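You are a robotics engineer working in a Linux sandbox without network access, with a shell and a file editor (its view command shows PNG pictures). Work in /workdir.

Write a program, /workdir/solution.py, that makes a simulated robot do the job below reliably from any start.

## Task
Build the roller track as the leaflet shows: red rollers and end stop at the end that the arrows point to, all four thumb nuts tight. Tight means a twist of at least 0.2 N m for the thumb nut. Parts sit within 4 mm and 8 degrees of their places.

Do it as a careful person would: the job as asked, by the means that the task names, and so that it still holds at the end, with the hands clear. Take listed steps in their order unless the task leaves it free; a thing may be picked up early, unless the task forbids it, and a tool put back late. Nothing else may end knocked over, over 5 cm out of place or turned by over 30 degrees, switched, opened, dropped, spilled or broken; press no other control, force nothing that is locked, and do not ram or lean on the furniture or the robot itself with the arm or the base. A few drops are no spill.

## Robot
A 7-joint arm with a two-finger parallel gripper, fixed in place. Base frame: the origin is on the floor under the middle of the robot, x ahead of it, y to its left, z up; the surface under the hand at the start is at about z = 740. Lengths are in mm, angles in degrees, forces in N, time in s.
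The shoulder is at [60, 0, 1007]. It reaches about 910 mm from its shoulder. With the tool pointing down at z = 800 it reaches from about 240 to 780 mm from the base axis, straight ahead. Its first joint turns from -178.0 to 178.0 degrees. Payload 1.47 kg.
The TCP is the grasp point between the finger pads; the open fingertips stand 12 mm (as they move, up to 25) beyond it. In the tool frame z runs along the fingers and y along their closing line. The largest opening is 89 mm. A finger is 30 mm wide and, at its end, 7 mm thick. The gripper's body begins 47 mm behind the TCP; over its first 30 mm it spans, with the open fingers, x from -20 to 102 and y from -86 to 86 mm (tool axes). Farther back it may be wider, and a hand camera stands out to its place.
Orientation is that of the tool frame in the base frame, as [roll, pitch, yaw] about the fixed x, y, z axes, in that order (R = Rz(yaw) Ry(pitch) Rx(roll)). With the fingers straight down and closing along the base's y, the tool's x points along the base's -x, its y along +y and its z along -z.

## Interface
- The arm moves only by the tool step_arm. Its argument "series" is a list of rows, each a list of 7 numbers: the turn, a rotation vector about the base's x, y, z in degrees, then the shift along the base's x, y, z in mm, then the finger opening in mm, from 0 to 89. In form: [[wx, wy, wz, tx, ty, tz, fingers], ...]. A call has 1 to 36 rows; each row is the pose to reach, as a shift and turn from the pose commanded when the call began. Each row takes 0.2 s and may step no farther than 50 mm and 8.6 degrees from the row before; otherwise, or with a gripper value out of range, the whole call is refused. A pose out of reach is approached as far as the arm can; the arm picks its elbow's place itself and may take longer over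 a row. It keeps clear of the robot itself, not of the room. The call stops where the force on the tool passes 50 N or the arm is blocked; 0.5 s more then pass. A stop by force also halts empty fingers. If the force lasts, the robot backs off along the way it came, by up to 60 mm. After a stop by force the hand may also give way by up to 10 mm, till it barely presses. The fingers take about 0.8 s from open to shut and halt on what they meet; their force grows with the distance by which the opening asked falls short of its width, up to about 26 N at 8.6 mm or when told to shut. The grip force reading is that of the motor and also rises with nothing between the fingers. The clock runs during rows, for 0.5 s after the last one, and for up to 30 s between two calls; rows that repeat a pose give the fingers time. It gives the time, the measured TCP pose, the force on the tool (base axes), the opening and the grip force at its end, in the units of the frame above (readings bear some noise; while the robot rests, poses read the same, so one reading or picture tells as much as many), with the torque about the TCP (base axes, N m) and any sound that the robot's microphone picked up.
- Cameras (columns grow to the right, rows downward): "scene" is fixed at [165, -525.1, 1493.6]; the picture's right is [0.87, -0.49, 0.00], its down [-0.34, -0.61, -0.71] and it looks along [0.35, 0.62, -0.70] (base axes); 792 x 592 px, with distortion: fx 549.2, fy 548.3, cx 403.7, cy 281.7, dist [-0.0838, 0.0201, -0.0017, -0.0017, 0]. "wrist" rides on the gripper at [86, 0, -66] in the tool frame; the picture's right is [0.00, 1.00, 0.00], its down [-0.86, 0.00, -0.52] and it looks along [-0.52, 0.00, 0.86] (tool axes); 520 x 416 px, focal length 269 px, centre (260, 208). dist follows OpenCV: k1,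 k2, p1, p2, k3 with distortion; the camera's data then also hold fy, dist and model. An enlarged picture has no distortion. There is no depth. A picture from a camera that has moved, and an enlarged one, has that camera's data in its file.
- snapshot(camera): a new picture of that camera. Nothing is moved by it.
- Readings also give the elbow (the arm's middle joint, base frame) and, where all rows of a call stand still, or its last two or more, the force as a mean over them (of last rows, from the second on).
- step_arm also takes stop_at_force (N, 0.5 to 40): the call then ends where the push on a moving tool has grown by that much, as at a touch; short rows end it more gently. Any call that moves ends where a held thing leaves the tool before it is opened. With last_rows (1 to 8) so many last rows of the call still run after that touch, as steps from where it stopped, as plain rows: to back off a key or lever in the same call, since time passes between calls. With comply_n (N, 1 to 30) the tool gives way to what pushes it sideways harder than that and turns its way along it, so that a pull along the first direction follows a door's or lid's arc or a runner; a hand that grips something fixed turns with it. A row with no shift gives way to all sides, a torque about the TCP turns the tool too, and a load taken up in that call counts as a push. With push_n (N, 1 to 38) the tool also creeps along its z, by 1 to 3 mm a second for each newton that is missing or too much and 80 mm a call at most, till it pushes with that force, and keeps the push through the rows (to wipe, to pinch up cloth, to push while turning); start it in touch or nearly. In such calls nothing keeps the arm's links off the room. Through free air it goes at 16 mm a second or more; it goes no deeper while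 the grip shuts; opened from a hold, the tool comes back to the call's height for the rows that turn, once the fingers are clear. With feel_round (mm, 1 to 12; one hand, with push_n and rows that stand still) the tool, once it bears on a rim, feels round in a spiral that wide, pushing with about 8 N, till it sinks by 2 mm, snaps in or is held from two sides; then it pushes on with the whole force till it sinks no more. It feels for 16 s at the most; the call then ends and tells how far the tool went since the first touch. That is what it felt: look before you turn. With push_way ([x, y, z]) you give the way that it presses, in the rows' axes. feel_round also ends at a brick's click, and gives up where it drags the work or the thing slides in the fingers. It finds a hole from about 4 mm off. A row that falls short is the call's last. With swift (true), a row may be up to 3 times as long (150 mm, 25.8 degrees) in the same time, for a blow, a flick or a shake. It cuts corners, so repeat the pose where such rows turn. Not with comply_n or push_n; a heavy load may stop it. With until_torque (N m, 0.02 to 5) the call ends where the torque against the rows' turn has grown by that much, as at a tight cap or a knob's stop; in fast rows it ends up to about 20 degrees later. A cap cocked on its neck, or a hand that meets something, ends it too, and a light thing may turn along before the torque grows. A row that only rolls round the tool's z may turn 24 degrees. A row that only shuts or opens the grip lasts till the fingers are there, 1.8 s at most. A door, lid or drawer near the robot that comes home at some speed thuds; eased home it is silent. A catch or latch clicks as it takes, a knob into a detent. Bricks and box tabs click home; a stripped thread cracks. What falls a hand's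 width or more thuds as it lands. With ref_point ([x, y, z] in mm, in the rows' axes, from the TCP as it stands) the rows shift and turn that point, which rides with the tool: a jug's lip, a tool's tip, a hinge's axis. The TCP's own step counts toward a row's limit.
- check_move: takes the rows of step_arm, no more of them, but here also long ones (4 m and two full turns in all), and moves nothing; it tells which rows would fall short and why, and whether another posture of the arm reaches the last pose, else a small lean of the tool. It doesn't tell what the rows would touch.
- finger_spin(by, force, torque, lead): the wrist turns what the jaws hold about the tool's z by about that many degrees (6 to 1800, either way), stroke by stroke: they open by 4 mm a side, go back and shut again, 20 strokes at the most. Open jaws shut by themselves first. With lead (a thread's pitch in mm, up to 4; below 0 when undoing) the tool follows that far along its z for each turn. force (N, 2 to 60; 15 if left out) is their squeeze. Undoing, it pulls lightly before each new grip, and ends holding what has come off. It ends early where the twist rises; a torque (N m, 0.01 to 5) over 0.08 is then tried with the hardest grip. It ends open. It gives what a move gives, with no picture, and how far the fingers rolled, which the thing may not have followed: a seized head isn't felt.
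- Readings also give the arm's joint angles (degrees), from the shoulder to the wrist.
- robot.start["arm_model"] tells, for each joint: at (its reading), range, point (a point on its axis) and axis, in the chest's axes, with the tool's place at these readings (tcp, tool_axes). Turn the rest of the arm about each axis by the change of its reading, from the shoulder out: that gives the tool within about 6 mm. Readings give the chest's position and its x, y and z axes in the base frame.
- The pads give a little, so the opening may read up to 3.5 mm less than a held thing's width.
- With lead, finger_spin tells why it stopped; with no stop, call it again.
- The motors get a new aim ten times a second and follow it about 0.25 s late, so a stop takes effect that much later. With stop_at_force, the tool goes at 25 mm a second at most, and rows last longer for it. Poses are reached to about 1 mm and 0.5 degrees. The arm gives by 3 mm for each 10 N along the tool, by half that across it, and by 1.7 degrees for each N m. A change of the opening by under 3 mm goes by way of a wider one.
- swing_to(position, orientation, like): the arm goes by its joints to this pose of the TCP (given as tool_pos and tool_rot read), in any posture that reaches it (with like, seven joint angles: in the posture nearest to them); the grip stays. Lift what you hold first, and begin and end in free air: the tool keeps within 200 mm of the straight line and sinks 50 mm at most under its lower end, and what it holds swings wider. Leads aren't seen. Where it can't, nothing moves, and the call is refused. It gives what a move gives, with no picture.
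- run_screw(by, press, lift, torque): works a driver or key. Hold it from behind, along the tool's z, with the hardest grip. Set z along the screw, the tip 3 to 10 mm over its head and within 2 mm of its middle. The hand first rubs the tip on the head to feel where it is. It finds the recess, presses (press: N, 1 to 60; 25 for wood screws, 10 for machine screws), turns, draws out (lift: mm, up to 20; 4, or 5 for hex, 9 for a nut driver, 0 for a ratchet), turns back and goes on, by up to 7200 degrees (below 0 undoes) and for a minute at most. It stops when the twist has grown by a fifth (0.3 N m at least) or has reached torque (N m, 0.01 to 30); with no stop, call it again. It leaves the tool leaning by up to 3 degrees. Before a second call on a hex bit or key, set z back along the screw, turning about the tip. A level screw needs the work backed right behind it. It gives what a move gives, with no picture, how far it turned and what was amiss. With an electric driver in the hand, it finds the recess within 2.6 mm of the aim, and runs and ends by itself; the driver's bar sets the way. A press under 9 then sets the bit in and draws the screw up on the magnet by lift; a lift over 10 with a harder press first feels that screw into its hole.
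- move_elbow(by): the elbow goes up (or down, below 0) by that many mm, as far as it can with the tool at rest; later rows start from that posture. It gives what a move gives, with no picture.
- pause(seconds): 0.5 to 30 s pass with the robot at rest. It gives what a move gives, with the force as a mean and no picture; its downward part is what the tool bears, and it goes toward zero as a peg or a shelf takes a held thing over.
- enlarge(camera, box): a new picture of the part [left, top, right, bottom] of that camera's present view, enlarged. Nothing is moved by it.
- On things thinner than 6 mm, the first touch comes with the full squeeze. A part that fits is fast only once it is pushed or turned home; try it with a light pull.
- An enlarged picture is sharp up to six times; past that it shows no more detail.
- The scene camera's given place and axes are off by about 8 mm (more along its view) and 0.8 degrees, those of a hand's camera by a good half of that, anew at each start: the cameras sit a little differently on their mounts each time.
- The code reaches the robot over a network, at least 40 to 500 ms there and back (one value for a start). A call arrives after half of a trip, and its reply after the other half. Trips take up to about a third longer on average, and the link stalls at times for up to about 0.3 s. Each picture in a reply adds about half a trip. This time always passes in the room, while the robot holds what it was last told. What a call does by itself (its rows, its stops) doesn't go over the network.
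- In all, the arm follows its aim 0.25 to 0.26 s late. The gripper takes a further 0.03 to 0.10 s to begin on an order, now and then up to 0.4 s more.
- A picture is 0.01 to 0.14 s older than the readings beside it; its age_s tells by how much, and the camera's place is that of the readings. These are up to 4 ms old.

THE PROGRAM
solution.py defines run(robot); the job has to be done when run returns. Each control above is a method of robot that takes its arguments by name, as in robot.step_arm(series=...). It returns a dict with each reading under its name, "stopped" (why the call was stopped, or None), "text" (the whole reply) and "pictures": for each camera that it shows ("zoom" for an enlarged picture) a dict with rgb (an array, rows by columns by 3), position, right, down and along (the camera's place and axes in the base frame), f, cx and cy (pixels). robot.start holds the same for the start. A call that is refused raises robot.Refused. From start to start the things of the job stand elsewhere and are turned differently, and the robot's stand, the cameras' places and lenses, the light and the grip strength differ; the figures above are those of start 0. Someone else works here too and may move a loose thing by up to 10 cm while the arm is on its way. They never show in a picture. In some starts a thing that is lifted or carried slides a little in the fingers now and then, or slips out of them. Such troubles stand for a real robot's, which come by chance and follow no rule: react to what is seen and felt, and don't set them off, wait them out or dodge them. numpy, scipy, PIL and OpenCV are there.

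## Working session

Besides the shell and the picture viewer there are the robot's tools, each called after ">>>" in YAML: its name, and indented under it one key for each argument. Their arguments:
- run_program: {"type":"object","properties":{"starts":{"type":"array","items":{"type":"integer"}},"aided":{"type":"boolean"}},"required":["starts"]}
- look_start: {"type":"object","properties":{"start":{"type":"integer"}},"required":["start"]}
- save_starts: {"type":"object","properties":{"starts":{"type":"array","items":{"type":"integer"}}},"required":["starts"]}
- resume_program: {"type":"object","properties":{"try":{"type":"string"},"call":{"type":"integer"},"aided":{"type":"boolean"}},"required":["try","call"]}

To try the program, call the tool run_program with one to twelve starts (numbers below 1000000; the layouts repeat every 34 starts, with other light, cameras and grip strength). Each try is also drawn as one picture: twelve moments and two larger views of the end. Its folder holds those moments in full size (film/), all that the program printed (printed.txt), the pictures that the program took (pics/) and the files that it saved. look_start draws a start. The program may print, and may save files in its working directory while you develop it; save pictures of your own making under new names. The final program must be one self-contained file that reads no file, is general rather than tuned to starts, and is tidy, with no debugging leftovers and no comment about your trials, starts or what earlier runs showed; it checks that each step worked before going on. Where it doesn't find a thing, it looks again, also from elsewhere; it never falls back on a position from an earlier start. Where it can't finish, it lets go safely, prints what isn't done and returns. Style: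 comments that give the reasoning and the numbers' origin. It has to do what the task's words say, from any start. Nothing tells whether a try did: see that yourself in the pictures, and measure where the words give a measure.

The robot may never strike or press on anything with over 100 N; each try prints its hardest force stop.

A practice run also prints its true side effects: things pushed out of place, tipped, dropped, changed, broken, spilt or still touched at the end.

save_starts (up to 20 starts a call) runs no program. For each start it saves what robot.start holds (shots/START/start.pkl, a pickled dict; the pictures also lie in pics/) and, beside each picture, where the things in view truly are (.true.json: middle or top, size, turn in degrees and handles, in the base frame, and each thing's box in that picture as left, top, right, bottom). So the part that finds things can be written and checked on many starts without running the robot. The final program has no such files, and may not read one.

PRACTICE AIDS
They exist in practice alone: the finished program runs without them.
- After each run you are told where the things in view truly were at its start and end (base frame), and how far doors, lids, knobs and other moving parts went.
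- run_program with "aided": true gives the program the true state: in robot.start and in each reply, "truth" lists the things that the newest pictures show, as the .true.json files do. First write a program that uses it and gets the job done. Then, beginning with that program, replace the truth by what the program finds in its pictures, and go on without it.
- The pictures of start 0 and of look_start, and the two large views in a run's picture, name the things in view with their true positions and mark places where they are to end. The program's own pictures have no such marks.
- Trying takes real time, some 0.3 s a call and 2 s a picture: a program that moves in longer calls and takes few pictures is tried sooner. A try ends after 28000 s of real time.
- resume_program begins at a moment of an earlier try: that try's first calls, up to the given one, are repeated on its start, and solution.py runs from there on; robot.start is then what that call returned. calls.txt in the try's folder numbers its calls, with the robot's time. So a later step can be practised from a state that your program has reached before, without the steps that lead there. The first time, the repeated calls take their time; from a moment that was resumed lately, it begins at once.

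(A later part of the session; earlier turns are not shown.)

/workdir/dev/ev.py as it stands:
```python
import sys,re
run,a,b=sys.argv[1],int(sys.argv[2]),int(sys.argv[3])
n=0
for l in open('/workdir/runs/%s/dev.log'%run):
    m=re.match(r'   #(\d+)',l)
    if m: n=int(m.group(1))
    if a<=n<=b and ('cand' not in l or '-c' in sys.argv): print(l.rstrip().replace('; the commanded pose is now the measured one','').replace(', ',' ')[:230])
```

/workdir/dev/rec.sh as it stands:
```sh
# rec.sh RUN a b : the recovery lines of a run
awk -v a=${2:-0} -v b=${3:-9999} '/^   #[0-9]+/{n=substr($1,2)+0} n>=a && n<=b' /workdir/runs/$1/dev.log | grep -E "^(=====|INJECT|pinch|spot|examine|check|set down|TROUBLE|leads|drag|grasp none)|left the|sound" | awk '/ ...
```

```bash
cd /workdir && bash dev/rec.sh 037_start252 2>&1 | head -60; wc -l src/*.py
```

```text
TROUBLE stopped on the way 493 
leads end stop [[570.0, -319.0], [571.0, -326.0], [628.0, 349.0]]
examine end stop [ 569.99 -318.84  765.  ] 4 376 0.64 0.71 [ 583.26 -324.55  739.98] 0.93 [nan nan nan nan]
TROUBLE the end stop is not where it was 525 
leads end stop [[572.0, -326.0], [570.0, -319.0], [626.0, 348.0]]
examine end stop [ 572.4  -325.67  765.  ] 4 661 0.85 0.70 [ 569.91 -326.57  759.43] 179.68 [nan nan nan nan]
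===== 18 end stop 553 tilt 180.00 [239.57 -22.18  19.75]
pinch 18.19 24 34 roll -129 -> [-129] lean 0.00 [ -0.     0.   -17.08]
spot [480. 200. 740.] -74.10 lean 51.00 7217
check end stop 0.89 0.22 1.00 moved [0.06 0.44 0.11] [-0.   -0.   -0.04] err [nan nan nan nan]
set down 1.93 24.00
examine end stop [480.   200.   760.02] 4 1174 0.81 0.72 [491.81 202.69 751.93] 90.48 [nan nan nan nan]
===== 18 end stop 580 tilt 90.00 [-290.85  -91.99   12.  ]
pinch -0.70 20 30 roll -39 -> [0] lean 0.00 [  0.  -26.2  10. ]
spot [470. 210. 740.] -44.10 lean 51.00 7043
check end stop 0.86 0.43 1.00 moved [0.07 0.23 0.18] [ 0.   -0.06 -0.  ] err [nan nan nan nan]
set down 0.47 19.70
examine end stop [470.   210.   746.17] 4 1829 0.86 0.87 [469.57 207.87 759.81] 179.89 [nan nan nan nan]
===== 18 end stop 607 tilt 180.00 [-296.38 -114.15   19.7 ]
pinch 18.47 24 34 roll -135 -> [-180] lean 10.00 [ -0.55   0.   -16.14]
spot [470. 230. 740.] -14.10 lean 45.86 7524
check end stop 0.88 0.97 1.00 moved [-0.3   0.15 -0.01] [-0.   -0.   -0.04] err [nan nan nan nan]
set down 1.13 23.70
examine end stop [470.   230.   760.86] 4 1890 0.85 0.92 [475.05 248.81 759.91] 179.94 [nan nan nan nan]
===== 18 end stop 634 tilt 180.00 [-337.23 -108.03   19.7 ]
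pinch 19.19 24 34 roll -138 -> [-180] lean 0.00 [ -0.     0.   -13.08]
spot [480. 200. 740.] -104.10 lean 42.00 8009
check end stop 0.89 0.89 1.00 moved [0.24 0.15 0.13] [-0.   -0.   -0.04] err [nan nan nan nan]
set down 0.78 24.00
examine end stop [480.  200.  761.2] 4 1923 0.85 0.88 [486.68 197.51 759.46] 178.94 [nan nan nan nan]
===== 18 end stop 661 tilt 180.00 [-285.75  -97.2    19.7 ]
pinch 19.19 24 34 roll -129 -> [-129] lean 0.00 [ -0.     0.   -17.08]
spot [530. 190. 740.] -44.10 lean 51.00 7217
check end stop 0.89 0.95 1.00 moved [0.01 0.02 0.06] [-0.   -0.    0.01] err [nan nan nan nan]
   #669 swing  g 0.00 22.40 stopped: the held thing left the tool; the commanded pose is now the measured one
TROUBLE stopped on the way 669 
leads end stop [[484.0, 191.0], [485.0, 204.0], [627.0, 348.0]]
examine end stop [483.54 190.5  765.  ] 4 1977 0.83 0.91 [482.75 197.5  759.7 ] 178.85 [nan nan nan nan]
===== 18 end stop 699 tilt 180.00 [-285.86 -101.17   19.63]
pinch 19.47 24 34 roll -135 -> [-180] lean 10.00 [  0.55   0.   -16.14]
spot [490. 180. 740.] -134.13 lean 45.86 8896
check end stop 0.89 0.95 1.00 moved [0.07 0.2  0.12] [-0.   -0.    0.08] err [nan nan nan nan]
set down 0.03 23.90
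examine end stop [490.   180.   760.86] 4 1296 0.79 0.58 [491.18 175.75 751.62] 89.61 [nan nan nan nan]
===== 18 end stop 726 tilt 90.00 [-263.98  -93.07   12.  ]
pinch 0.30 20 30 roll -39 -> [0] lean 0.00 [  0.  -26.2  10. ]
spot [ 430. -260.  740.] -89.13 lean 51.00 8161
check end stop 0.83 0.32 1.00 moved [-0.26  0.19  0.07] [-0.   -0.11  0.  ] err [nan nan nan nan]
set down -0.23 20.00
examine end stop [ 430.   -260.    746.17] 4 1530 0.83 0.90 [ 425.83 -260.92  759.87] 179.27 [nan nan nan nan]
===== 18 end stop 754 tilt 180.00 [ 171.64 -165.05   19.7 ]
pinch 19.53 24 34 roll -180 -> [-180] lean 0.00 [-0.    0.   -8.08]
spot [480. 200. 740.] 45.87 lean 0.00 16130
check end stop 0.88 0.95 1.00 moved [0.07 0.23 0.14] [-0.   -0.    0.07] err [nan nan nan nan]
set down 3.02 24.10
examine end stop [480.  200.  759.7] 4 1843 0.86 0.87 [480.19 199.46 759.51] 179.74 [nan nan nan nan]
===== 18 end stop 782 tilt 180.00 [-287.85 -103.7    19.7 ]
pinch 19.91 24 34 roll -132 -> [-129] lean 0.00 [ -0.     0.   -15.08]
spot [490. 170. 740.] -14.13 lean 48.00 8568
check end stop 0.89 0.97 1.00 moved [-0.04  0.08  0.03] [-0.    0.    0.02] err [nan nan nan nan]
   146 src/p1_geom.py
   329 src/p2_shapes.py
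   505 src/p3_vision.py
   103 src/p4_arm.py
   384 src/p5_bench.py
   234 src/p6_right.py
   590 src/p7_job.py
  2291 total
```

```bash
cd /workdir && cat src/p6*.py
```

```text
# ---- Standing a fallen part upright

# Where a part can be pinched when it lies any way up: a box in its frame, and the axis across it.
ROLLER_PINCHES = [((-25, -11, -1), (25, 11, 1), 1), ((-36, -6, 4), (36, 6, 10), 0)]
PINCHES = {
    RAIL: [((-12, -9, 0), (12, 9, 30), 1), ((-12, -9, 0), (12, 9, 30), 2)],
    BAR: [((-30, -9, 0), (30, 9, 16), 1), ((-30, -9, 0), (30, 9, 16), 2)],
    STOP: [((-28, -12, 3), (28, 12, 17), 1), ((-28, -10, 0), (28, 10, 20), 2)],
    BRIDGE: [((-30, -14, 40), (30, 14, 50), 1), ((-30, -14, 40), (30, 14, 50), 2),
             ((38, -14, 0), (56, 14, 40), 0), ((38, -14, 0), (56, 14, 40), 1)],
    NUT: [((-13, -1, 6), (13, 1, 16), 0), ((-8, -8, 0), (8, 8, 16), 2)],
    SENSOR: [((-12, -1, 10), (12, 1, 30), 0)],
    PLAIN: ROLLER_PINCHES,
    BRAKE: ROLLER_PINCHES,
}
# Height of the centre of mass, from the parts' volumes.
BALANCE = {RAIL: 14.3, BAR: 8.2, STOP: 10, BRIDGE: 31, NUT: 9.7, SENSOR: 17.5, PLAIN: 0, BRAKE: 0}
# Leaning farther than this, the finger links and the wrist come down on the table.
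MOST_LEAN = 53
# Rolls of a part about its x, and for each the room's up and sideways in the part's frame.
ROLLS = np.arange(-180, 180, 3)
UPWARD = np.c_[np.zeros(len(ROLLS)), np.sin(np.radians(ROLLS)), np.cos(np.radians(ROLLS))]
SIDEWAYS = np.cross(UPWARD, (1, 0, 0))

# A way to hold a part and set it down: the tool in the part's frame, the width between the pads,
# and the part's roll about its x when it is let go.
Pinch = collections.namedtuple("Pinch", "cost grasp width roll")


def topples(shape):
    """For each roll at which a part may be let go, the roll at which it comes to rest."""
    heights = -((shape.hull - (0, 0, BALANCE[shape])) @ UPWARD.T).min(0)
    index = np.arange(len(ROLLS))
    step = np.argmin([np.roll(heights, 1), heights - 1e-6, np.roll(heights, -1)], 0) - 1
    downhill = (index + step) % len(index)
    for _ in ROLLS:
        index = downhill[index]
    return ROLLS[index]


def slanted_pinches():
    """Pinches that stand a rail up from its side.

    The rail tips at 32 degrees from upright, and a hand square to it can only bring it to 37. So
    the hand starts from a slant the other way: one pad on the edge of the rail's foot, the other's
    tip on its teeth, a few mm over the table. Friction holds that, at 22 to 26 degrees to the face.
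    """
    kinds = ((15, 5.5, 27), (15, 3.5, 30), (18, 4.5, 24))  # slant, height of the tip, roll at release
    choices = itertools.product(enumerate(kinds), (-1, 1), (0, 180), (0, -12, 12, -24, 24))
    for (rank, (angle, height, roll)), up, yaw, offset in choices:
        slant = frame(turn=(up * (90 + angle), 0, 0))
        tip, edge = np.array([offset, up * (height - 9), 30]), np.array([offset, 9 * up, 0])
        width = up * (tip - edge) @ slant[:3, 1]
        grasp = frame(tip) @ slant @ frame((0, -up * width / 2, -fingertip(width)), (0, 0, yaw))
        yield Pinch(abs(offset) / 12 + rank / 3, grasp, round(width), up * roll)


@functools.lru_cache(maxsize=None)
def pinches(shape):
    """All the ways to pinch a part, in its own frame.

    The cost is low where the part ends nearly upright and has little way to fall, where the hand leans
    little and clears the table, and where the pads cover much of the part near its centre of mass.
    """
    rest = ROLLS if shape in ROLLERS else topples(shape)
    fall = np.abs((ROLLS - rest + 180) % 360 - 180)
    # The roll at release is taken to be uncertain by 4 degrees.
    outcome = ndimage.gaussian_filter1d(np.abs(rest) + fall / 2, 4 / 3, mode="wrap") * (shape not in ROLLERS)
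    floor = (shape.hull @ UPWARD.T).min(0)
    ways = list(slanted_pinches()) if shape is RAIL else []
    for (low, high, axis), side, angle in itertools.product(PINCHES[shape], (-1, 1), range(0, 360, 10)):
        middle, width = np.add(low, high) / 2, high[axis] - low[axis]
        face = grid(*[[middle[i]] if i == axis else np.arange(low[i], high[i] + 1) for i in range(3)])
        across, other = side * np.eye(3)[axis], np.eye(3)[axis - 1]
        jaws = frame(middle)
        jaws[:3, :3] = np.c_[np.cross(across, other), across, other]
        jaws = jaws @ frame(turn=(0, angle, 0))
        sideways, _, deep = apply(inv(jaws), face).T
        corners = np.vstack([grid(*zip(*block)) for block in hand(width + 3).blocks])
        lean = np.degrees(np.arccos((-UPWARD @ jaws[:3, 2]).clip(-1, 1)))
        # With one pad on top, drawing the hand back may roll a well-covered part on by 15 degrees.
        onward = 5 * np.sign(SIDEWAYS @ jaws[:3, 2]).astype(int) * (np.abs(UPWARD @ across) > 0.6)
        for bite, offset in itertools.product((5, 7, 9, 11, 14), range(-20, 21, 4)):
            tip = deep.min() + bite
            # The square mm of the face that lie under the pad, which is 30 mm wide.
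            pressed = (np.abs(sideways - offset) < 14.5) & (deep <= tip)
            if pressed.sum() < 12:
                continue
            depth, spread = tip - deep[pressed].min(), np.sqrt(face[pressed].var(0).sum())
            grasp = jaws @ frame((offset, 0, tip - fingertip(width)))
            clear = (apply(grasp, corners) @ UPWARD.T).min(0) - floor
            ends = (np.arange(len(ROLLS)) + onward * (depth >= 8 and shape is not RAIL)) % len(ROLLS)
            costs = (outcome + outcome[ends]) / 14 + lean / 25 - clear.clip(max=3) / 3
            costs[(clear < -1.5) | (lean > MOST_LEAN)] = np.inf
            if depth >= 4 and np.isfinite(costs.min()):
                lever = np.linalg.norm(face[pressed].mean(0) - (0, 0, BALANCE[shape]))
                hold = min(depth, 9) / 3 + min(spread, 5) / 2 - lever / 20
                ways.append(Pinch(costs.min() - hold, grasp, width, ROLLS[costs.argmin()]))
    return ways


def drawn_back(tool):
    """Where the hand goes first when it has let go: with one finger under the part, level and back."""
    back = tool[:3, 2] * (-1, -1, 0)
    return frame(12 * back / np.linalg.norm(back)) @ tool if abs(tool[2, 1]) > 0.5 else tool


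def cells_under(points):
    """The indices of the map's cells under these points."""
    index = ((points - CELLS[0, 0])[..., :2] / CELL).round().astype(int)
    return tuple(np.moveaxis(index.clip(0, np.array(CELLS.shape[:2]) - 1), -1, 0))


class Righting(Bench):
    """Plans how to take a part that lies awkwardly, and where to set it down, nearer to upright."""

    def reaches(self, tool, stretch):
        """Whether the arm gets there with its wrist, a ball of 60 mm about the sixth joint, in free air."""
        joints = self.arm.kinematics.posture(tool, stretch)
        if joints is None:
            return False
        wrist = self.arm.kinematics.forward(joints)[2][5:6]
        distances = [shape.distance(apply(inv(pose), wrist))[0] for shape, pose in self.things() + self.fixtures]
        return min(distances + [wrist[0, 2] - TABLE]) > 75

    def plan_pinch(self, part, least):
        """Pinches that leave the fingers at least so much room, best first: (spin, pinch, opening)."""
        shape, options = part.shape, []
        axis = np.eye(3)[0 if shape in ROLLERS else 2]
        for angle in range(0, 360, 15) if shape in ROLLERS + ROUND else (0, 180):
            spin = frame(turn=axis * angle)
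            up = (part.pose @ spin)[2, :3]
            for pinch in pinches(shape):
                lean = np.degrees(np.arccos(np.clip(-up @ pinch.grasp[:3, 2], -1, 1)))
                if lean < MOST_LEAN:
                    # A kind of pinch that has been used already gives way to the others.
                    used = self.tried[shape, pinch.width, abs(pinch.roll)]
                    options.append((pinch.cost + lean / 25 + used, spin, pinch))
        for cost, spin, pinch in sorted(options, key=lambda option: option[0]):
            tool = part.pose @ spin @ pinch.grasp
            shut = hand(pinch.width + 4)
            over_table = apply(tool, shut.hull)[:, 2].min() - self.base[2, 3]
            if over_table < 0.7 or clearance(shut, tool, BASE, self.base, 1) < 0.7 or self.spurned(tool):
                continue
            way_in = [tool @ frame((0, 0, -back)) for back in (0, 15, 30)]
            # The gap left between the fingers and the part counts as room, too.
            for opening in (pinch.width + spare for spare in (10, 6, 4, 3) if spare >= 2 * least):
                rooms = (self.room(pose, opening, but=part, enough=4, ground=False) for pose in way_in)
                around = clearance(hand(opening), pinch.grasp, shape, np.eye(4), 2) > 0.9
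                if around and all(room > least for room in rooms):
                    if self.reaches(tool, 36) and self.reaches(raised(way_in[-1], 30), 36):
                        log("pinch", cost, pinch.width, opening, "roll", pinch.roll, "->", topples(shape)[ROLLS == pinch.roll], "lean", 180 - tilt_of(tool), pinch.grasp[:3, 3])  #dbg
                        yield spin, pinch, opening
                    break

    def landscape(self, but):
        """How high things stand in each cell, and which cells are well inside the table's edge."""
        heights, known = np.zeros(self.bare.shape), np.zeros(self.bare.shape, np.uint8)
        for shape, pose in self.things() + self.fixtures:
            for piece in shape.pieces:
                points = apply(pose, piece)
                outline = cv2.convexHull(np.int32(cells_under(points)[::-1]).T)
                patch = cv2.fillConvexPoly(np.zeros_like(known), outline, 1)
                known |= patch
                if pose is not but.pose:
                    heights = np.maximum(heights, patch * (points[:, 2].max() - TABLE))
        # Known things hide a strip of the table. Anything else that is not table counts as 60 mm high.
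        explained = ndimage.binary_closing(self.bare | ndimage.binary_dilation(known, iterations=4))
        table = self.over_table(CELLS.reshape(-1, 3), -15).reshape(self.bare.shape)
        heights[table & ~explained] = 60
        return heights, table

    def open_spot(self, part, pinch):
        """The tool's pose to set a part down in the open: on the table, or a long one on the base's plate."""
        shape, opening = part.shape, pinch.width + 3
        lying = frame(turn=(pinch.roll, 0, 0))
        lying = raised(lying, -apply(lying, shape.hull)[:, 2].min())
        body = np.unique((apply(lying, shape.hull) / 8).round() * (8, 8, 0), axis=0)
        palm = apply(lying @ pinch.grasp, hand(opening).hull)[::3]
        heights, table = self.landscape(part)
        tall, options = ndimage.maximum_filter(heights, 3), []
        for level in (0, PLATE_TOP) if shape in (RAIL, BAR) else (0,):
            spare = CELL * ndimage.distance_transform_edt(table & (heights < level + 2))
            even = ndimage.binary_erosion(table & (np.abs(heights - level) < 2), iterations=5)
            middles = CELLS[::2, ::2][even[::2, ::2]] + (0, 0, level)
            for yaw in yaw_of(self.base) + np.arange(0, 360, 15):
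                turn = flat(0, 0, 0, yaw)
                under = cells_under(middles[:, None] + apply(turn, body))
                margins = spare[under].min(1)
                fits = (margins >= 15) & ((heights[under] > level - 2).mean(1) > 0.8)
                spots, margins = middles[fits], margins[fits]
                beneath = tall[cells_under(spots[:, None] + apply(turn, palm))]
                clear = (beneath < level + (palm[:, 2] - 6).clip(2)).all(1)
                reach = np.linalg.norm(spots[:, :2], axis=1)
                # Parts are easiest to take at about 520 mm from the robot's axis, with the fingers
                # pointing away from it; and they need room to topple or roll.
                outward = spots[:, :2] @ (turn @ lying @ pinch.grasp)[:2, 2] / reach
                costs = np.abs(reach - 520) / 80 - 2 * outward - margins.clip(max=60) / 12
                # Where a part has been laid before, it did not come right.
                for old in self.laid[shape]:
                    costs += 2 * (np.linalg.norm(spots - old[:3, 3], axis=1) < 60) * (old[:3, 0] @ turn[:3, 0] > 0.9)
                options += [(cost, flat(*spot, yaw)) for cost, spot in zip(costs[clear], spots[clear])]
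        for _, place in sorted(options, key=lambda option: option[0])[:400]:
            tool = place @ lying @ pinch.grasp
            rooms = (self.room(pose, opening, but=part, enough=3, ground=False) for pose in (tool, drawn_back(tool)))
            if (self.reaches(tool, 45) and self.reaches(raised(tool, 90), 45)
                    and self.room(raised(tool, 8), opening, but=part, enough=6) >= 6
                    and all(room >= 3 for room in rooms)):
                log("spot", place[:3, 3], yaw_of(place), "lean", 180 - tilt_of(tool), len(options))  #dbg
                self.laid[shape].append(place)
                return tool
        return None

    def plan_drag(self, part):
        """Where to press on a part's top, and the shift that takes it best clear of its neighbours."""
        points = apply(part.pose, part.shape.hull)
        middle = apply(part.pose, (part.shape.low + part.shape.high) / 2)
        central = np.linalg.norm((points - middle)[:, :2], axis=1) < 30
        if not central.any():
            return None
        heights, table = self.landscape(part)
        spare = CELL * ndimage.distance_transform_edt(table & (heights < points[:, 2].min() - TABLE + 4))
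        options = []
        for yaw, by in itertools.product(range(0, 360, 30), (12, 24)):
            shift = by * flat(0, 0, 0, yaw)[:3, 0]
            margins = spare[cells_under(points + shift)]
            options.append((min(margins[central].min(), 25) + 10 * (margins > 0).mean() - by / 24, shift))
        shift = max(options, key=lambda option: option[0])[1]
        for yaw in (0, 180, 90, 270):
            tool = flat(*middle[:2], points[central, 2].max() + fingertip(0), yaw_of(part.pose) + yaw) @ DOWN
            ends = tool, frame(shift) @ tool
            if all(self.reaches(pose, 36) and self.room(pose, 0, but=part, enough=2) > 1 for pose in ends):
                return tool, shift
        return None
```

```bash
cd /workdir && cat src/p5*.py
```

```text
# ---- Knowing what lies where

TABLE = 740.0  # the height of the work surface, as given with the robot
COUNTS = {RAIL: 2, BAR: 2, BRAKE: 2, PLAIN: 6, STOP: 1, BRIDGE: 1, SENSOR: 1, NUT: 4}
# A part can't leave its seat once one of these is mounted.
HELD_BY = {RAIL: {PLAIN, BRAKE}, PLAIN: {BAR}, BRAKE: {BAR}, BAR: {NUT}, NUT: {NUT}}
RACK_HEIGHT = 19.0  # of a roller's axis in its rack
# Rows of three pictures from above, as (x, yaw): one covers what the arm can reach, and the others
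# look past whatever may hide a part.
VANTAGES = ((520, 0), (640, 0), (480, 70))
STAND = 260.0  # the robot's own stand lies within this of its axis
# A map of the work surface within the arm's reach.
CELL = 5
CELLS = grid(np.arange(250, 850, CELL), np.arange(-600, 700, CELL), [TABLE]).reshape(120, 260, 3)


def convincing(shape, edges, colour):
    """Whether the scores of judge show a part to be there.

    A true fit finds over half of its edges, a chance fit about a third. From afar the round, shiny
    rollers show few of their edges but all of their colour.
    """
    return edges > 0.48 and colour > 0.4 or shape in ROLLERS and edges > max(0.24, 0.64 - colour / 2)


class Part:
    """A part with its pose; a mounted one also knows the seat that it fills."""

    def __init__(self, shape, pose, seat=None):
        self.shape, self.pose, self.seat = shape, pose, seat


class Bench:
    """What is known of the table: the track so far, the loose parts, and what stands around them."""

    def __init__(self, robot):
        self.robot, self.arm, self.eyes = robot, Arm(robot), Eyes()
        self.base = None
        self.fixtures, self.loose = [], []
        self.mounted = []  # poses in the base's frame
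        self.held = None  # pose in the tool's frame
        self.bare = np.zeros(CELLS.shape[:2], bool)  # cells in which the table top has been seen
        self.failed = []  # tool poses at which the fingers got no hold
        self.tried = collections.Counter()  # how often each kind of pinch has been used
        self.laid = collections.defaultdict(list)  # where each kind of part has been set down

    def track(self):
        """The base and the mounted parts, as (shape, pose in the base's frame)."""
        return [(BASE, np.eye(4))] + [(part.shape, part.pose) for part in self.mounted]

    def placed(self, base):
        """The track as it would stand with the base at this pose."""
        return [(shape, base @ place) for shape, place in self.track()]

    def things(self, but=None):
        """The track and the loose parts, as (shape, pose)."""
        track = [] if self.base is None else self.placed(self.base)
        return track + [(part.shape, part.pose) for part in self.loose if part is not but]

    def scenery(self):
        """All that is known to show a part's colour."""
        leaflet = [thing for thing in self.fixtures if thing[0] is LEAFLET]
        return self.things() + [(ARROWS, self.base), (STUDS, self.base)] + leaflet

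    def missing(self, shape):
        """How many parts of a kind are not accounted for."""
        return COUNTS[shape] - sum(part.shape is shape for part in self.loose + self.mounted)

    def room(self, tool, opening, held=None, but=None, enough=15.0, ground=True):
        """Least distance of the hand, and of what it holds, from all things; the ground is table and plate."""
        bodies = [(hand(opening), tool)] + ([(held.shape, tool @ held.pose)] if held else [])
        least = min([enough] + [apply(pose, shape.hull)[:, 2].min() - TABLE for shape, pose in bodies if ground])
        for body, (shape, pose) in itertools.product(bodies, self.things(but) + self.fixtures):
            least = clearance(*body, STUDS if shape is BASE and not ground else shape, pose, least)
        return least

    def spurned(self, tool):
        """Whether a grasp much like this one has failed before."""
        return any(distance < 8 and angle < 12 for distance, angle in (gap(tool, old) for old in self.failed))

    def look(self, at=None, zoom=2.0):
        """A picture of the hand camera; with a point given, an enlarged one about that point."""
        view = View(self.robot.snapshot(camera="wrist")["pictures"]["wrist"], self.arm.width, self.eyes)
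        if at is None:
            return [view]
        half = view.size / zoom / 2
        centre = np.clip(view.project(at), half, view.size - half)
        box = np.r_[centre - half, centre + half].tolist()
        picture = self.robot.enlarge(camera="wrist", box=box)["pictures"]["zoom"]
        return [view, View(picture, self.arm.width, self.eyes)]

    def lowest(self, tool):
        """The height of the lowest point of the hand and of what it holds."""
        points = apply(tool, hand(self.arm.opening).hull)
        if self.held:
            points = np.vstack([points, apply(tool @ self.held.pose, self.held.shape.hull)])
        return points[:, 2].min()

    def above(self, tool, level):
        """The pose raised until all that the arm carries is so high over the table, and within reach."""
        return self.arm.within_reach(raised(tool, max(0, TABLE + level - self.lowest(tool))))

    def swing_room(self, a, b):
        """The least room on a swing from one posture to another."""
        return min(self.room(pose, self.arm.opening, self.held) for pose in self.arm.kinematics.way(a, b, 4))

    def travel(self, goal):
        """Brings the hand over the goal by the lowest clear way."""
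        arm, here = self.arm, self.arm.aim
        # A swing turns the joints evenly. Where a long part would sweep the leaflet, it goes by way
        # of a pose nearer the robot. The lowest level clears the studs by 15 mm, and 12 mm of room
        # is twice the error of the arm's model.
        for level, detour in itertools.product((80, 100, 125, 150, 200, 280), (0, 70, 140)):
            stops = [self.above(here, level), self.above(goal, level)]
            if self.lowest(here) > TABLE + level - 3:
                stops[0] = here, np.array(arm.reading["joint angles"])
            if any(pose is None for pose, _ in stops):
                continue
            if detour:
                middle = arm.kinematics.forward((stops[0][1] + stops[1][1]) / 2)[0]
                stops.insert(1, self.above(arm.drawn_in(middle, detour), level))
            if stops[1][0] is not None and all(self.swing_room(a[1], b[1]) >= 12 for a, b in zip(stops, stops[1:])):
                break
        else:
            raise Trouble("no clear way")
        log("travel", level, detour, stops[-1][0][:3, 3], yaw_of(stops[-1][0]))  #dbg
        self.rise(stops[0][0])
        for (_, start), (pose, joints) in zip(stops, stops[1:]):
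            if not arm.swing(start, joints, pose):
                raise Trouble("stopped on the way")

    def rise(self, goal):
        if gap(goal, self.arm.pose)[0] > 3 and not self.arm.move(goal, 25):
            raise Trouble("stopped on the way up")

    def view_from(self, point, yaw, distance, slant):
        """Takes the camera to look at a point, if the arm can get it there."""
        pose, _ = self.arm.within_reach(aimed(point, yaw, distance, slant), 120)
        if pose is None or self.room(pose, self.arm.opening, enough=30) < 30:
            return False
        self.travel(pose)
        return True

    def overview(self, x, yaw):
        """A row of pictures from above; from 490 mm each takes in 950 mm, so they overlap well."""
        self.arm.fingers(89)
        sides = (330, 0, -330) if self.arm.pose[1, 3] > 0 else (-330, 0, 330)
        views = [self.look()[0] for y in sides if self.view_from((x, y, TABLE), yaw, 490, 0)]
        if self.eyes.table_colour is None:
            self.eyes.learn_table_colour(views, TABLE)
        for view in views:
            self.bare |= view.sample(view.coloured("table"), view.project(CELLS), cv2.INTER_NEAREST) > 0
        return views

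    def over_table(self, points, margin=10):
        """Which points lie over the table top, whose outline is that of the bare cells seen."""
        patches, _ = ndimage.label(ndimage.binary_opening(self.bare, iterations=2))
        near = np.linalg.norm(CELLS - self.base[:3, 3], axis=2) < 250
        top = np.isin(patches, patches[self.bare & near]) & (patches > 0)
        sides = ConvexHull(CELLS[top][:, :2]).equations
        inside = np.ones(len(points), bool)
        for *normal, offset in sides:
            inside &= points[:, :2] @ normal + offset < margin
        return inside

    def settle(self, views, shape, pose, others=(), slack=1.0):
        """Fits a part that lies near this pose, at this height and the same way up."""
        long = shape.high[0] > 100
        turn = 0 if shape in ROUND else 2.5 if long else 6
        # The spans cover the error of a find by colour; for a rail, a notch to each side.
        spans = np.array([(40 if shape is RAIL else 15) if long else 9, 7 + 6 * (shape.high[1] > 50), turn])
        pose = slid(views, shape, pose, spans * slack, others)
        level = flat(*pose[:3, 3], yaw_of(pose))
        group = [(shape, inv(level) @ pose)]
        return refine(views, group, level, (5, 5, 0.5, 0, 0, turn), others) @ group[0][1]

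    def find_track(self, views):
        """Finds the base in pictures from above; what is known already stands unless they tell otherwise."""
        known = [] if self.base is None else [self.base]
        fits = []
        for pose in known + blobs(views, BASE, flat(0, 0, TABLE), (560, 0), 500, 3):
            if known and gap(pose, self.base)[1] > 90:
                pose = pose @ flat(0, 0, 0, 180)
            pose = search(views, self.track(), pose, (15, 13, 0, 0, 0, 3), step=2)
            pose = refine(views, self.track(), pose, (5, 5, 0.5, 0, 0, 2.5))
            # From this high the base shows about half of its edges, and a chance fit under a fifth.
            score = edge_score(views, self.track(), pose)
            if np.linalg.norm(pose[:2, 3]) > STAND and score > 0.28:
                fits.append((score, pose))
        log("track", [(round(score, 2), pose[:2, 3].round().tolist()) for score, pose in fits])  #dbg
        if fits:
            pose = max(fits, key=lambda fit: fit[0])[1]
            if not known or gap(pose, self.base)[0] > 3 or gap(pose, self.base)[1] > 1:
                self.base = pose
        return bool(fits)

    def first_look(self):
        """Finds the leaflet and the base, sets the camera right by the base, and finds the parts."""
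        views = []
        for vantage in VANTAGES:
            views += self.overview(*vantage)
            for pose in blobs(views, LEAFLET, flat(0, 0, TABLE), (700, 0), 420, 1):
                pose = self.settle(views, LEAFLET, pose)
                self.fixtures = [(LEAFLET, pose), (SPOOLS, pose)]
            if self.find_track(views) and self.fixtures:
                break
        if self.base is None:
            raise Trouble("the base is not to be seen")
        # Views from all sides and from several distances tell the mount's shift from its turn.
        middle, close = self.base[:3, 3] + (0, 0, 20), []
        for yaw, distance, slant in ((-90, 330, 5), (-110, 220, 35), (0, 260, -5), (110, 220, 35), (90, 330, 5)):
            if self.view_from(middle, yaw, distance, slant):
                close += self.look(middle)
        if len(close) < 4:
            raise Trouble("the base can't be looked at from near by")
        for _ in range(2):
            self.base = along_arrows(close, self.eyes.calibrate(close, self.base))
        self.eyes.calibrated = True
        log("base", self.base[:3, 3], yaw_of(self.base), judge(close, BASE, self.base), len(close), self.eyes.mount_error[:3, 3], turn_of(self.eyes.mount_error))  #dbg
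        self.take_stock(views, close[::2])

    def take_stock(self, above, aslant):
        """Finds the parts as they are laid out; where two claim one spot, the better fit has it."""
        found, track = [], self.things()
        for shape, count in COUNTS.items():
            rest = flat(0, 0, TABLE + RACK_HEIGHT * (shape in ROLLERS))
            # From straight above a nut and the sensor look alike; a slanted view shows their heights.
            views = above + aslant * (shape in ROUND)
            for pose in blobs(above, shape, rest, self.base[:2, 3], 620, count + 5):
                pose = self.settle(views, shape, pose, track)
                edges, colour, _ = judge(views, shape, pose, track)
                log("  cand", shape.name, pose[:3, 3], edges, colour, error(shape, pose))  #dbg
                # The kit lies round its base; like things farther off belong to other work.
                far = (np.linalg.norm(pose[:2, 3] - self.base[:2, 3]) / 800) ** 2
                if convincing(shape, edges, colour) and np.linalg.norm(pose[:2, 3]) > STAND:
                    found.append((edges + 0.3 * colour - far, Part(shape, pose)))
        for _, part in sorted(found, key=lambda entry: -entry[0]):
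            apart = all(clearance(part.shape, part.pose, *thing, 1) > -3 for thing in self.things())
            if self.missing(part.shape) and apart:
                self.loose.append(part)
        self.find_rack()
        log("stock", [(part.shape.name, error(part.shape, part.pose)[:2].round().tolist()) for part in self.loose])  #dbg

    def find_rack(self):
        """The rack lies along the row of the rollers."""
        row = np.float32([part.pose[:2, 3] for part in self.loose if part.shape in ROLLERS])
        if len(row) > 4:
            dx, dy, x, y = cv2.fitLine(row, cv2.DIST_L1, 0, 0.01, 0.001).ravel()
            along = (row - (x, y)) @ (dx, dy)
            line = flat(x, y, TABLE, np.degrees(np.arctan2(dy, dx)))
            self.fixtures.append((RACK, line @ flat((along.min() + along.max()) / 2, 0, 0)))

    def confirm(self, views, part):
        """Whether these pictures leave a loose part where it was thought to be."""
        others = self.things(part)
        pose = self.settle(views, part.shape, part.pose, others, 0.3)
        edges, colour, seen = judge(views, part.shape, pose, others)
        log("  confirm", part.shape.name, edges, colour, seen, gap(pose, part.pose))  #dbg
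        return seen < 0.5 or convincing(part.shape, edges, colour) and gap(pose, part.pose)[0] < 5

    def leads(self, views, shape, near):
        """Spots with a fair patch of the part's colour that no known thing accounts for; nearest first."""
        spots, things = [], self.scenery()
        size = np.sort(shape.high - shape.low)
        for view in views:
            patches = np.uint8(view.unexplained(shape.colour, things) > 0)
            patches = cv2.morphologyEx(patches, cv2.MORPH_OPEN, np.ones((3, 3)))
            _, _, stats, middles = cv2.connectedComponentsWithStats(patches)
            scale = view.f / (view.camera[2, 3] - TABLE)
            for area, middle in zip(stats[1:, 4] / scale ** 2 / (size[1] * size[2]), middles[1:]):
                spot = view.on_level(middle, TABLE + 25)
                outside = all(fixture.distance(apply(inv(pose), [spot]))[0] > 0 for fixture, pose in self.fixtures)
                # The area counts in the part's own outlines: it may be mostly hidden, or lie by others.
                if 0.12 < area < 4 and outside:
                    spots.append((*spot, np.linalg.norm(spot[:2] - near[:2]) + 150 * abs(np.log(area))))
        spots = np.array(sorted(spots, key=lambda spot: spot[3])).reshape(-1, 4)[:, :3]
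        return spots[self.over_table(spots)]

    def examine(self, shape, spot):
        """Looks at a spot from all round; returns the pose of the part there, if there is one."""
        # The part is to fill a good share of the picture, however it lies about the spot.
        distance, zoom = (210, 2.2) if shape in ROUND else (340, 1.3) if shape in (RAIL, BAR) else (270, 1.8)
        views = []
        # One view from above and three from the sides, each with its stand-ins, as (yaw, slant).
        for ways in (((0, 5), (-90, 5)), ((-120, 35), (-90, 35), (-60, 35)),
                     ((0, 35), (0, 20)), ((120, 35), (90, 35), (60, 35))):
            # Near tall things the hand has to stay farther off, and the picture is enlarged more.
            for farther, (yaw, slant) in itertools.product((1, 1.25, 1.5), ways):
                if self.view_from(spot, yaw, distance * farther, slant):
                    views.append(self.look(spot, zoom * farther)[1])
                    break
        if len(views) < 2:
            return None
        others = self.things()
        save_state(self, (shape, spot, len(views)))  #dbg
        lump = cloud(views, shape, spot, TABLE, self.scenery(), self.over_table)
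        if len(lump) < 20:
            log("examine", shape.name, spot, "nothing")  #dbg
            return None
        pose = fit_anyhow(views, shape, lump, others, TABLE)
        # A nut doesn't glint toward all sides, while a white thing is bright from all of them.
        edges, colour, _ = judge(views, shape, pose, others, "dull brass" if shape is NUT else None)
        log("examine", shape.name, spot, len(views), len(lump), edges, colour, pose[:3, 3], tilt_of(pose), error(shape, pose))  #dbg
        keep(views, [(shape, pose)], 4)  #dbg
        # The sensor's model fits a nut fairly well, though never as well as the nut's own.
        if shape is SENSOR and edge_score(views, NUT, fit_anyhow(views, NUT, lump, others, TABLE), others) > edges:
            return None
        return self.bedded(shape, pose) if edges > 0.33 and convincing(shape, edges, colour) else None

    def bedded(self, shape, pose):
        """The pose, set exactly on a face and on the table or the plate where the fit is near to that."""
        axis = np.abs(pose[2, :3]).argmax()
        up = pose[:3, axis] * np.sign(pose[2, axis])
        # A small part shows its tilt only to about 5 degrees, and a long one its slope to about 0.5.
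        if up[2] < np.cos(np.radians(5)) or abs(pose[2, 0]) * shape.high[0] > 1.5:
            return pose
        pose = pose @ frame(turn=pose[:3, :3].T @ np.degrees(np.cross(up, (0, 0, 1))))
        height = apply(pose, shape.hull)[:, 2].min() - self.base[2, 3]
        return next((raised(pose, level - height) for level in (0, PLATE_TOP) if abs(level - height) < 2), pose)

    def seek(self, views, shape, near, tried):
        """Adds the missing parts of a kind to the loose ones; spots already tried are passed over."""
        for _ in range(self.missing(shape) + 3):
            fresh = [spot for spot in self.leads(views, shape, near)
                     if all(np.linalg.norm(spot - old) > 30 for old in tried)]
            log("leads", shape.name, [spot[:2].round().tolist() for spot in fresh[:6]])  #dbg
            if not fresh:
                return
            pose = self.examine(shape, fresh[0])
            if pose is None:
                tried.append(fresh[0])
            else:
                self.loose.append(Part(shape, pose))
            if not self.missing(shape):
                return

    def survey(self, near, wanted):
        """Checks all that is known against new pictures and seeks what is missing, the wanted kinds hardest."""
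        tried = {shape: [] for shape in COUNTS}
        for turn, vantage in enumerate(VANTAGES):
            views = self.overview(*vantage)
            if not turn:
                self.find_track(views)
                self.loose = [part for part in self.loose if self.confirm(views, part)]
            for shape in filter(self.missing, wanted if turn else COUNTS):
                self.seek(views, shape, near, tried[shape])
            if not any(map(self.missing, wanted)):
                return

    def fit_track(self, views, others=()):
        """The base's pose in these pictures, starting from the known one."""
        return refine(views, self.track(), self.base, (1, 1, 0.5, 0, 0, 0.4), others, reaches=(2, 1.5, 1, 0.7))

    def inspect(self):
        """Looks the track over from near by; parts that have left their seats count as missing."""
        views = []
        for x, yaw in ((-70, -90), (70, -90), (0, 60)):
            spot = apply(self.base, (x, 0, BAR_TOP))
            if self.view_from(spot, yaw, 270, 10):
                views += self.look(spot, 1.5)[1:]
        if len(views) < 2:
            raise Trouble("the track can't be looked at")
        loose = [(part.shape, part.pose) for part in self.loose]
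        base = refine(views, self.track(), self.base, (2, 2, 0.3, 0, 0, 1), loose, reaches=(3, 2, 1.5, 1))
        log("inspect", edge_score(views, self.track(), base, loose), error(BASE, base))  #dbg
        if edge_score(views, self.track(), base, loose) < 0.35:
            raise Trouble("the track is not where it was")
        self.base = base
        kinds = {part.shape for part in self.mounted}
        for part in [part for part in self.mounted if not kinds & HELD_BY.get(part.shape, set())]:
            self.mounted.remove(part)
            if self.sits(views, part.shape, part.seat):
                self.mounted.append(part)
        keep(views, self.things(), 4)  #dbg

    def sits(self, views, shape, seat):
        """The part as mounted if these pictures show it at its seat, else None."""
        freedom = (2, 2, 1, 0, 0.5, 1 * (shape not in ROUND))
        pose = refine(views, shape, self.base @ seat, freedom, self.things())
        edges, colour, _ = judge(views, shape, pose, self.things())
        log("seated", shape.name, edges, colour, (inv(self.base @ seat) @ pose)[:3, 3], turn_of(inv(self.base @ seat) @ pose), "err", error(shape, pose))  #dbg
        # The task allows 4 mm; a picture is good to about 1.
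        near = gap(self.base @ seat, pose)[0] < 3
        return Part(shape, inv(self.base) @ pose, seat) if edges > 0.4 and near else None
```

```bash
cd /workdir && cat dev/exam.py; cat dev/rec.sh dev/lg.sh; ls runs/037_start252 runs/037_start252/pics | head -30; grep -n "STOP" src/p2*.py src/p3*.py
```

```text
import sys; sys.path.insert(0,'/workdir/dev')
from core import *
import core, glob
def cases(run, only=None):
    c=calls('/workdir/runs/'+run)
    for f in sorted(glob.glob('/workdir/runs/%s/state_*.pkl'%run)):
        n=int(f[-8:-4])
        if only and n not in only: continue
        job,extra=load_state(f,None)
        if extra is None: continue
        shape,spot,k=extra[:3]
        idx=[i for i in range(n+1) if c[i][0]=='enlarge'][-k:]
        views=[View(c[i][2]['pictures']['zoom'],88.7,job.eyes) for i in idx]
        DEV['truth']=sum([c[i-1][2].get('truth') or [] for i in idx],[])
        yield n,job,shape,spot,views
def tile(views,things,text,lump=None):
    ims=[]
    for v in views[:4]:
        im=draw(v,things,1.0)
        ims.append(cv2.resize(im,(390,312),interpolation=cv2.INTER_AREA))
    ims+=[ims[0]*0]*(4-len(ims)); im=np.hstack(ims); cv2.putText(im,text,(5,18),0,.55,(255,0,0),2); return im
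if __name__=='__main__':
    rows=[]
    for a in sys.argv[1:]:
        run,*ns=a.split(':')
        for n,job,shape,spot,views in cases(run,[int(x) for x in ns]):
            t=time.time(); others=job.things()
            lump=cloud(views,shape,spot,TABLE,job.scenery(),job.over_table)
            if len(lump)<20: print(run,n,shape.name,'nothing'); rows.append(tile(views,[],'%s:%d'%(run,n))); continue
            pose=evened(shape,fit_anyhow(views,shape,lump,others,TABLE))
            log(run,n,shape.name,len(lump),judge(views,shape,pose,others),pose[:3,3],'tilt',tilt_of(pose),error(shape,pose),'%.1fs'%(time.time()-t))
            rows.append(tile(views,[(shape,pose)],'%s:%d'%(run,n)))
    cv2.imwrite('/tmp/z.png',np.vstack(rows[:5])[...,::-1])
# rec.sh RUN a b : the recovery lines of a run
awk -v a=${2:-0} -v b=${3:-9999} '/^   #[0-9]+/{n=substr($1,2)+0} n>=a && n<=b' /workdir/runs/$1/dev.log | grep -E "^(=====|INJECT|pinch|spot|examine|check|set down|TROUBLE|leads|drag|grasp none)|left the|sound" | awk '/^=====/{h=$0; t=($(NF-4)=="tilt"||1); if ($0 ~ /tilt 0.00/) {p=0; next} else p=1} /^(INJECT|TROUBLE)/{p=1} p' | sed -e 's/ t [0-9.]* \[.*\] g / g /' | cut -c1-${4:-170}
# lg.sh RUN a b : log without the routine lines
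python3 /workdir/dev/ev.py $1 $2 $3 | grep -v -E "^(travel|  confirm)|^   #[0-9]+ swing .*[0-9]$" | cut -c1-${4:-190}
runs/037_start252:
calls.pkl
calls.txt
dev.log
film
film.png
fit
pics
printed.txt
solution.py
state_0021.pkl
state_0047.pkl
state_0075.pkl
state_0092.pkl
state_0110.pkl
state_0128.pkl
state_0146.pkl
state_0164.pkl
state_0182.pkl
state_0200.pkl
state_0218.pkl
state_0237.pkl
state_0255.pkl
state_0300.pkl
state_0351.pkl
state_0396.pkl
state_0441.pkl
state_0466.pkl
state_0484.pkl
state_0493.pkl
src/p2_shapes.py:299:SENSOR, STOP, BRIDGE = make_sensor(), make_stop(), make_bridge()
src/p3_vision.py:448:    elif shape in (BAR, STOP):
```

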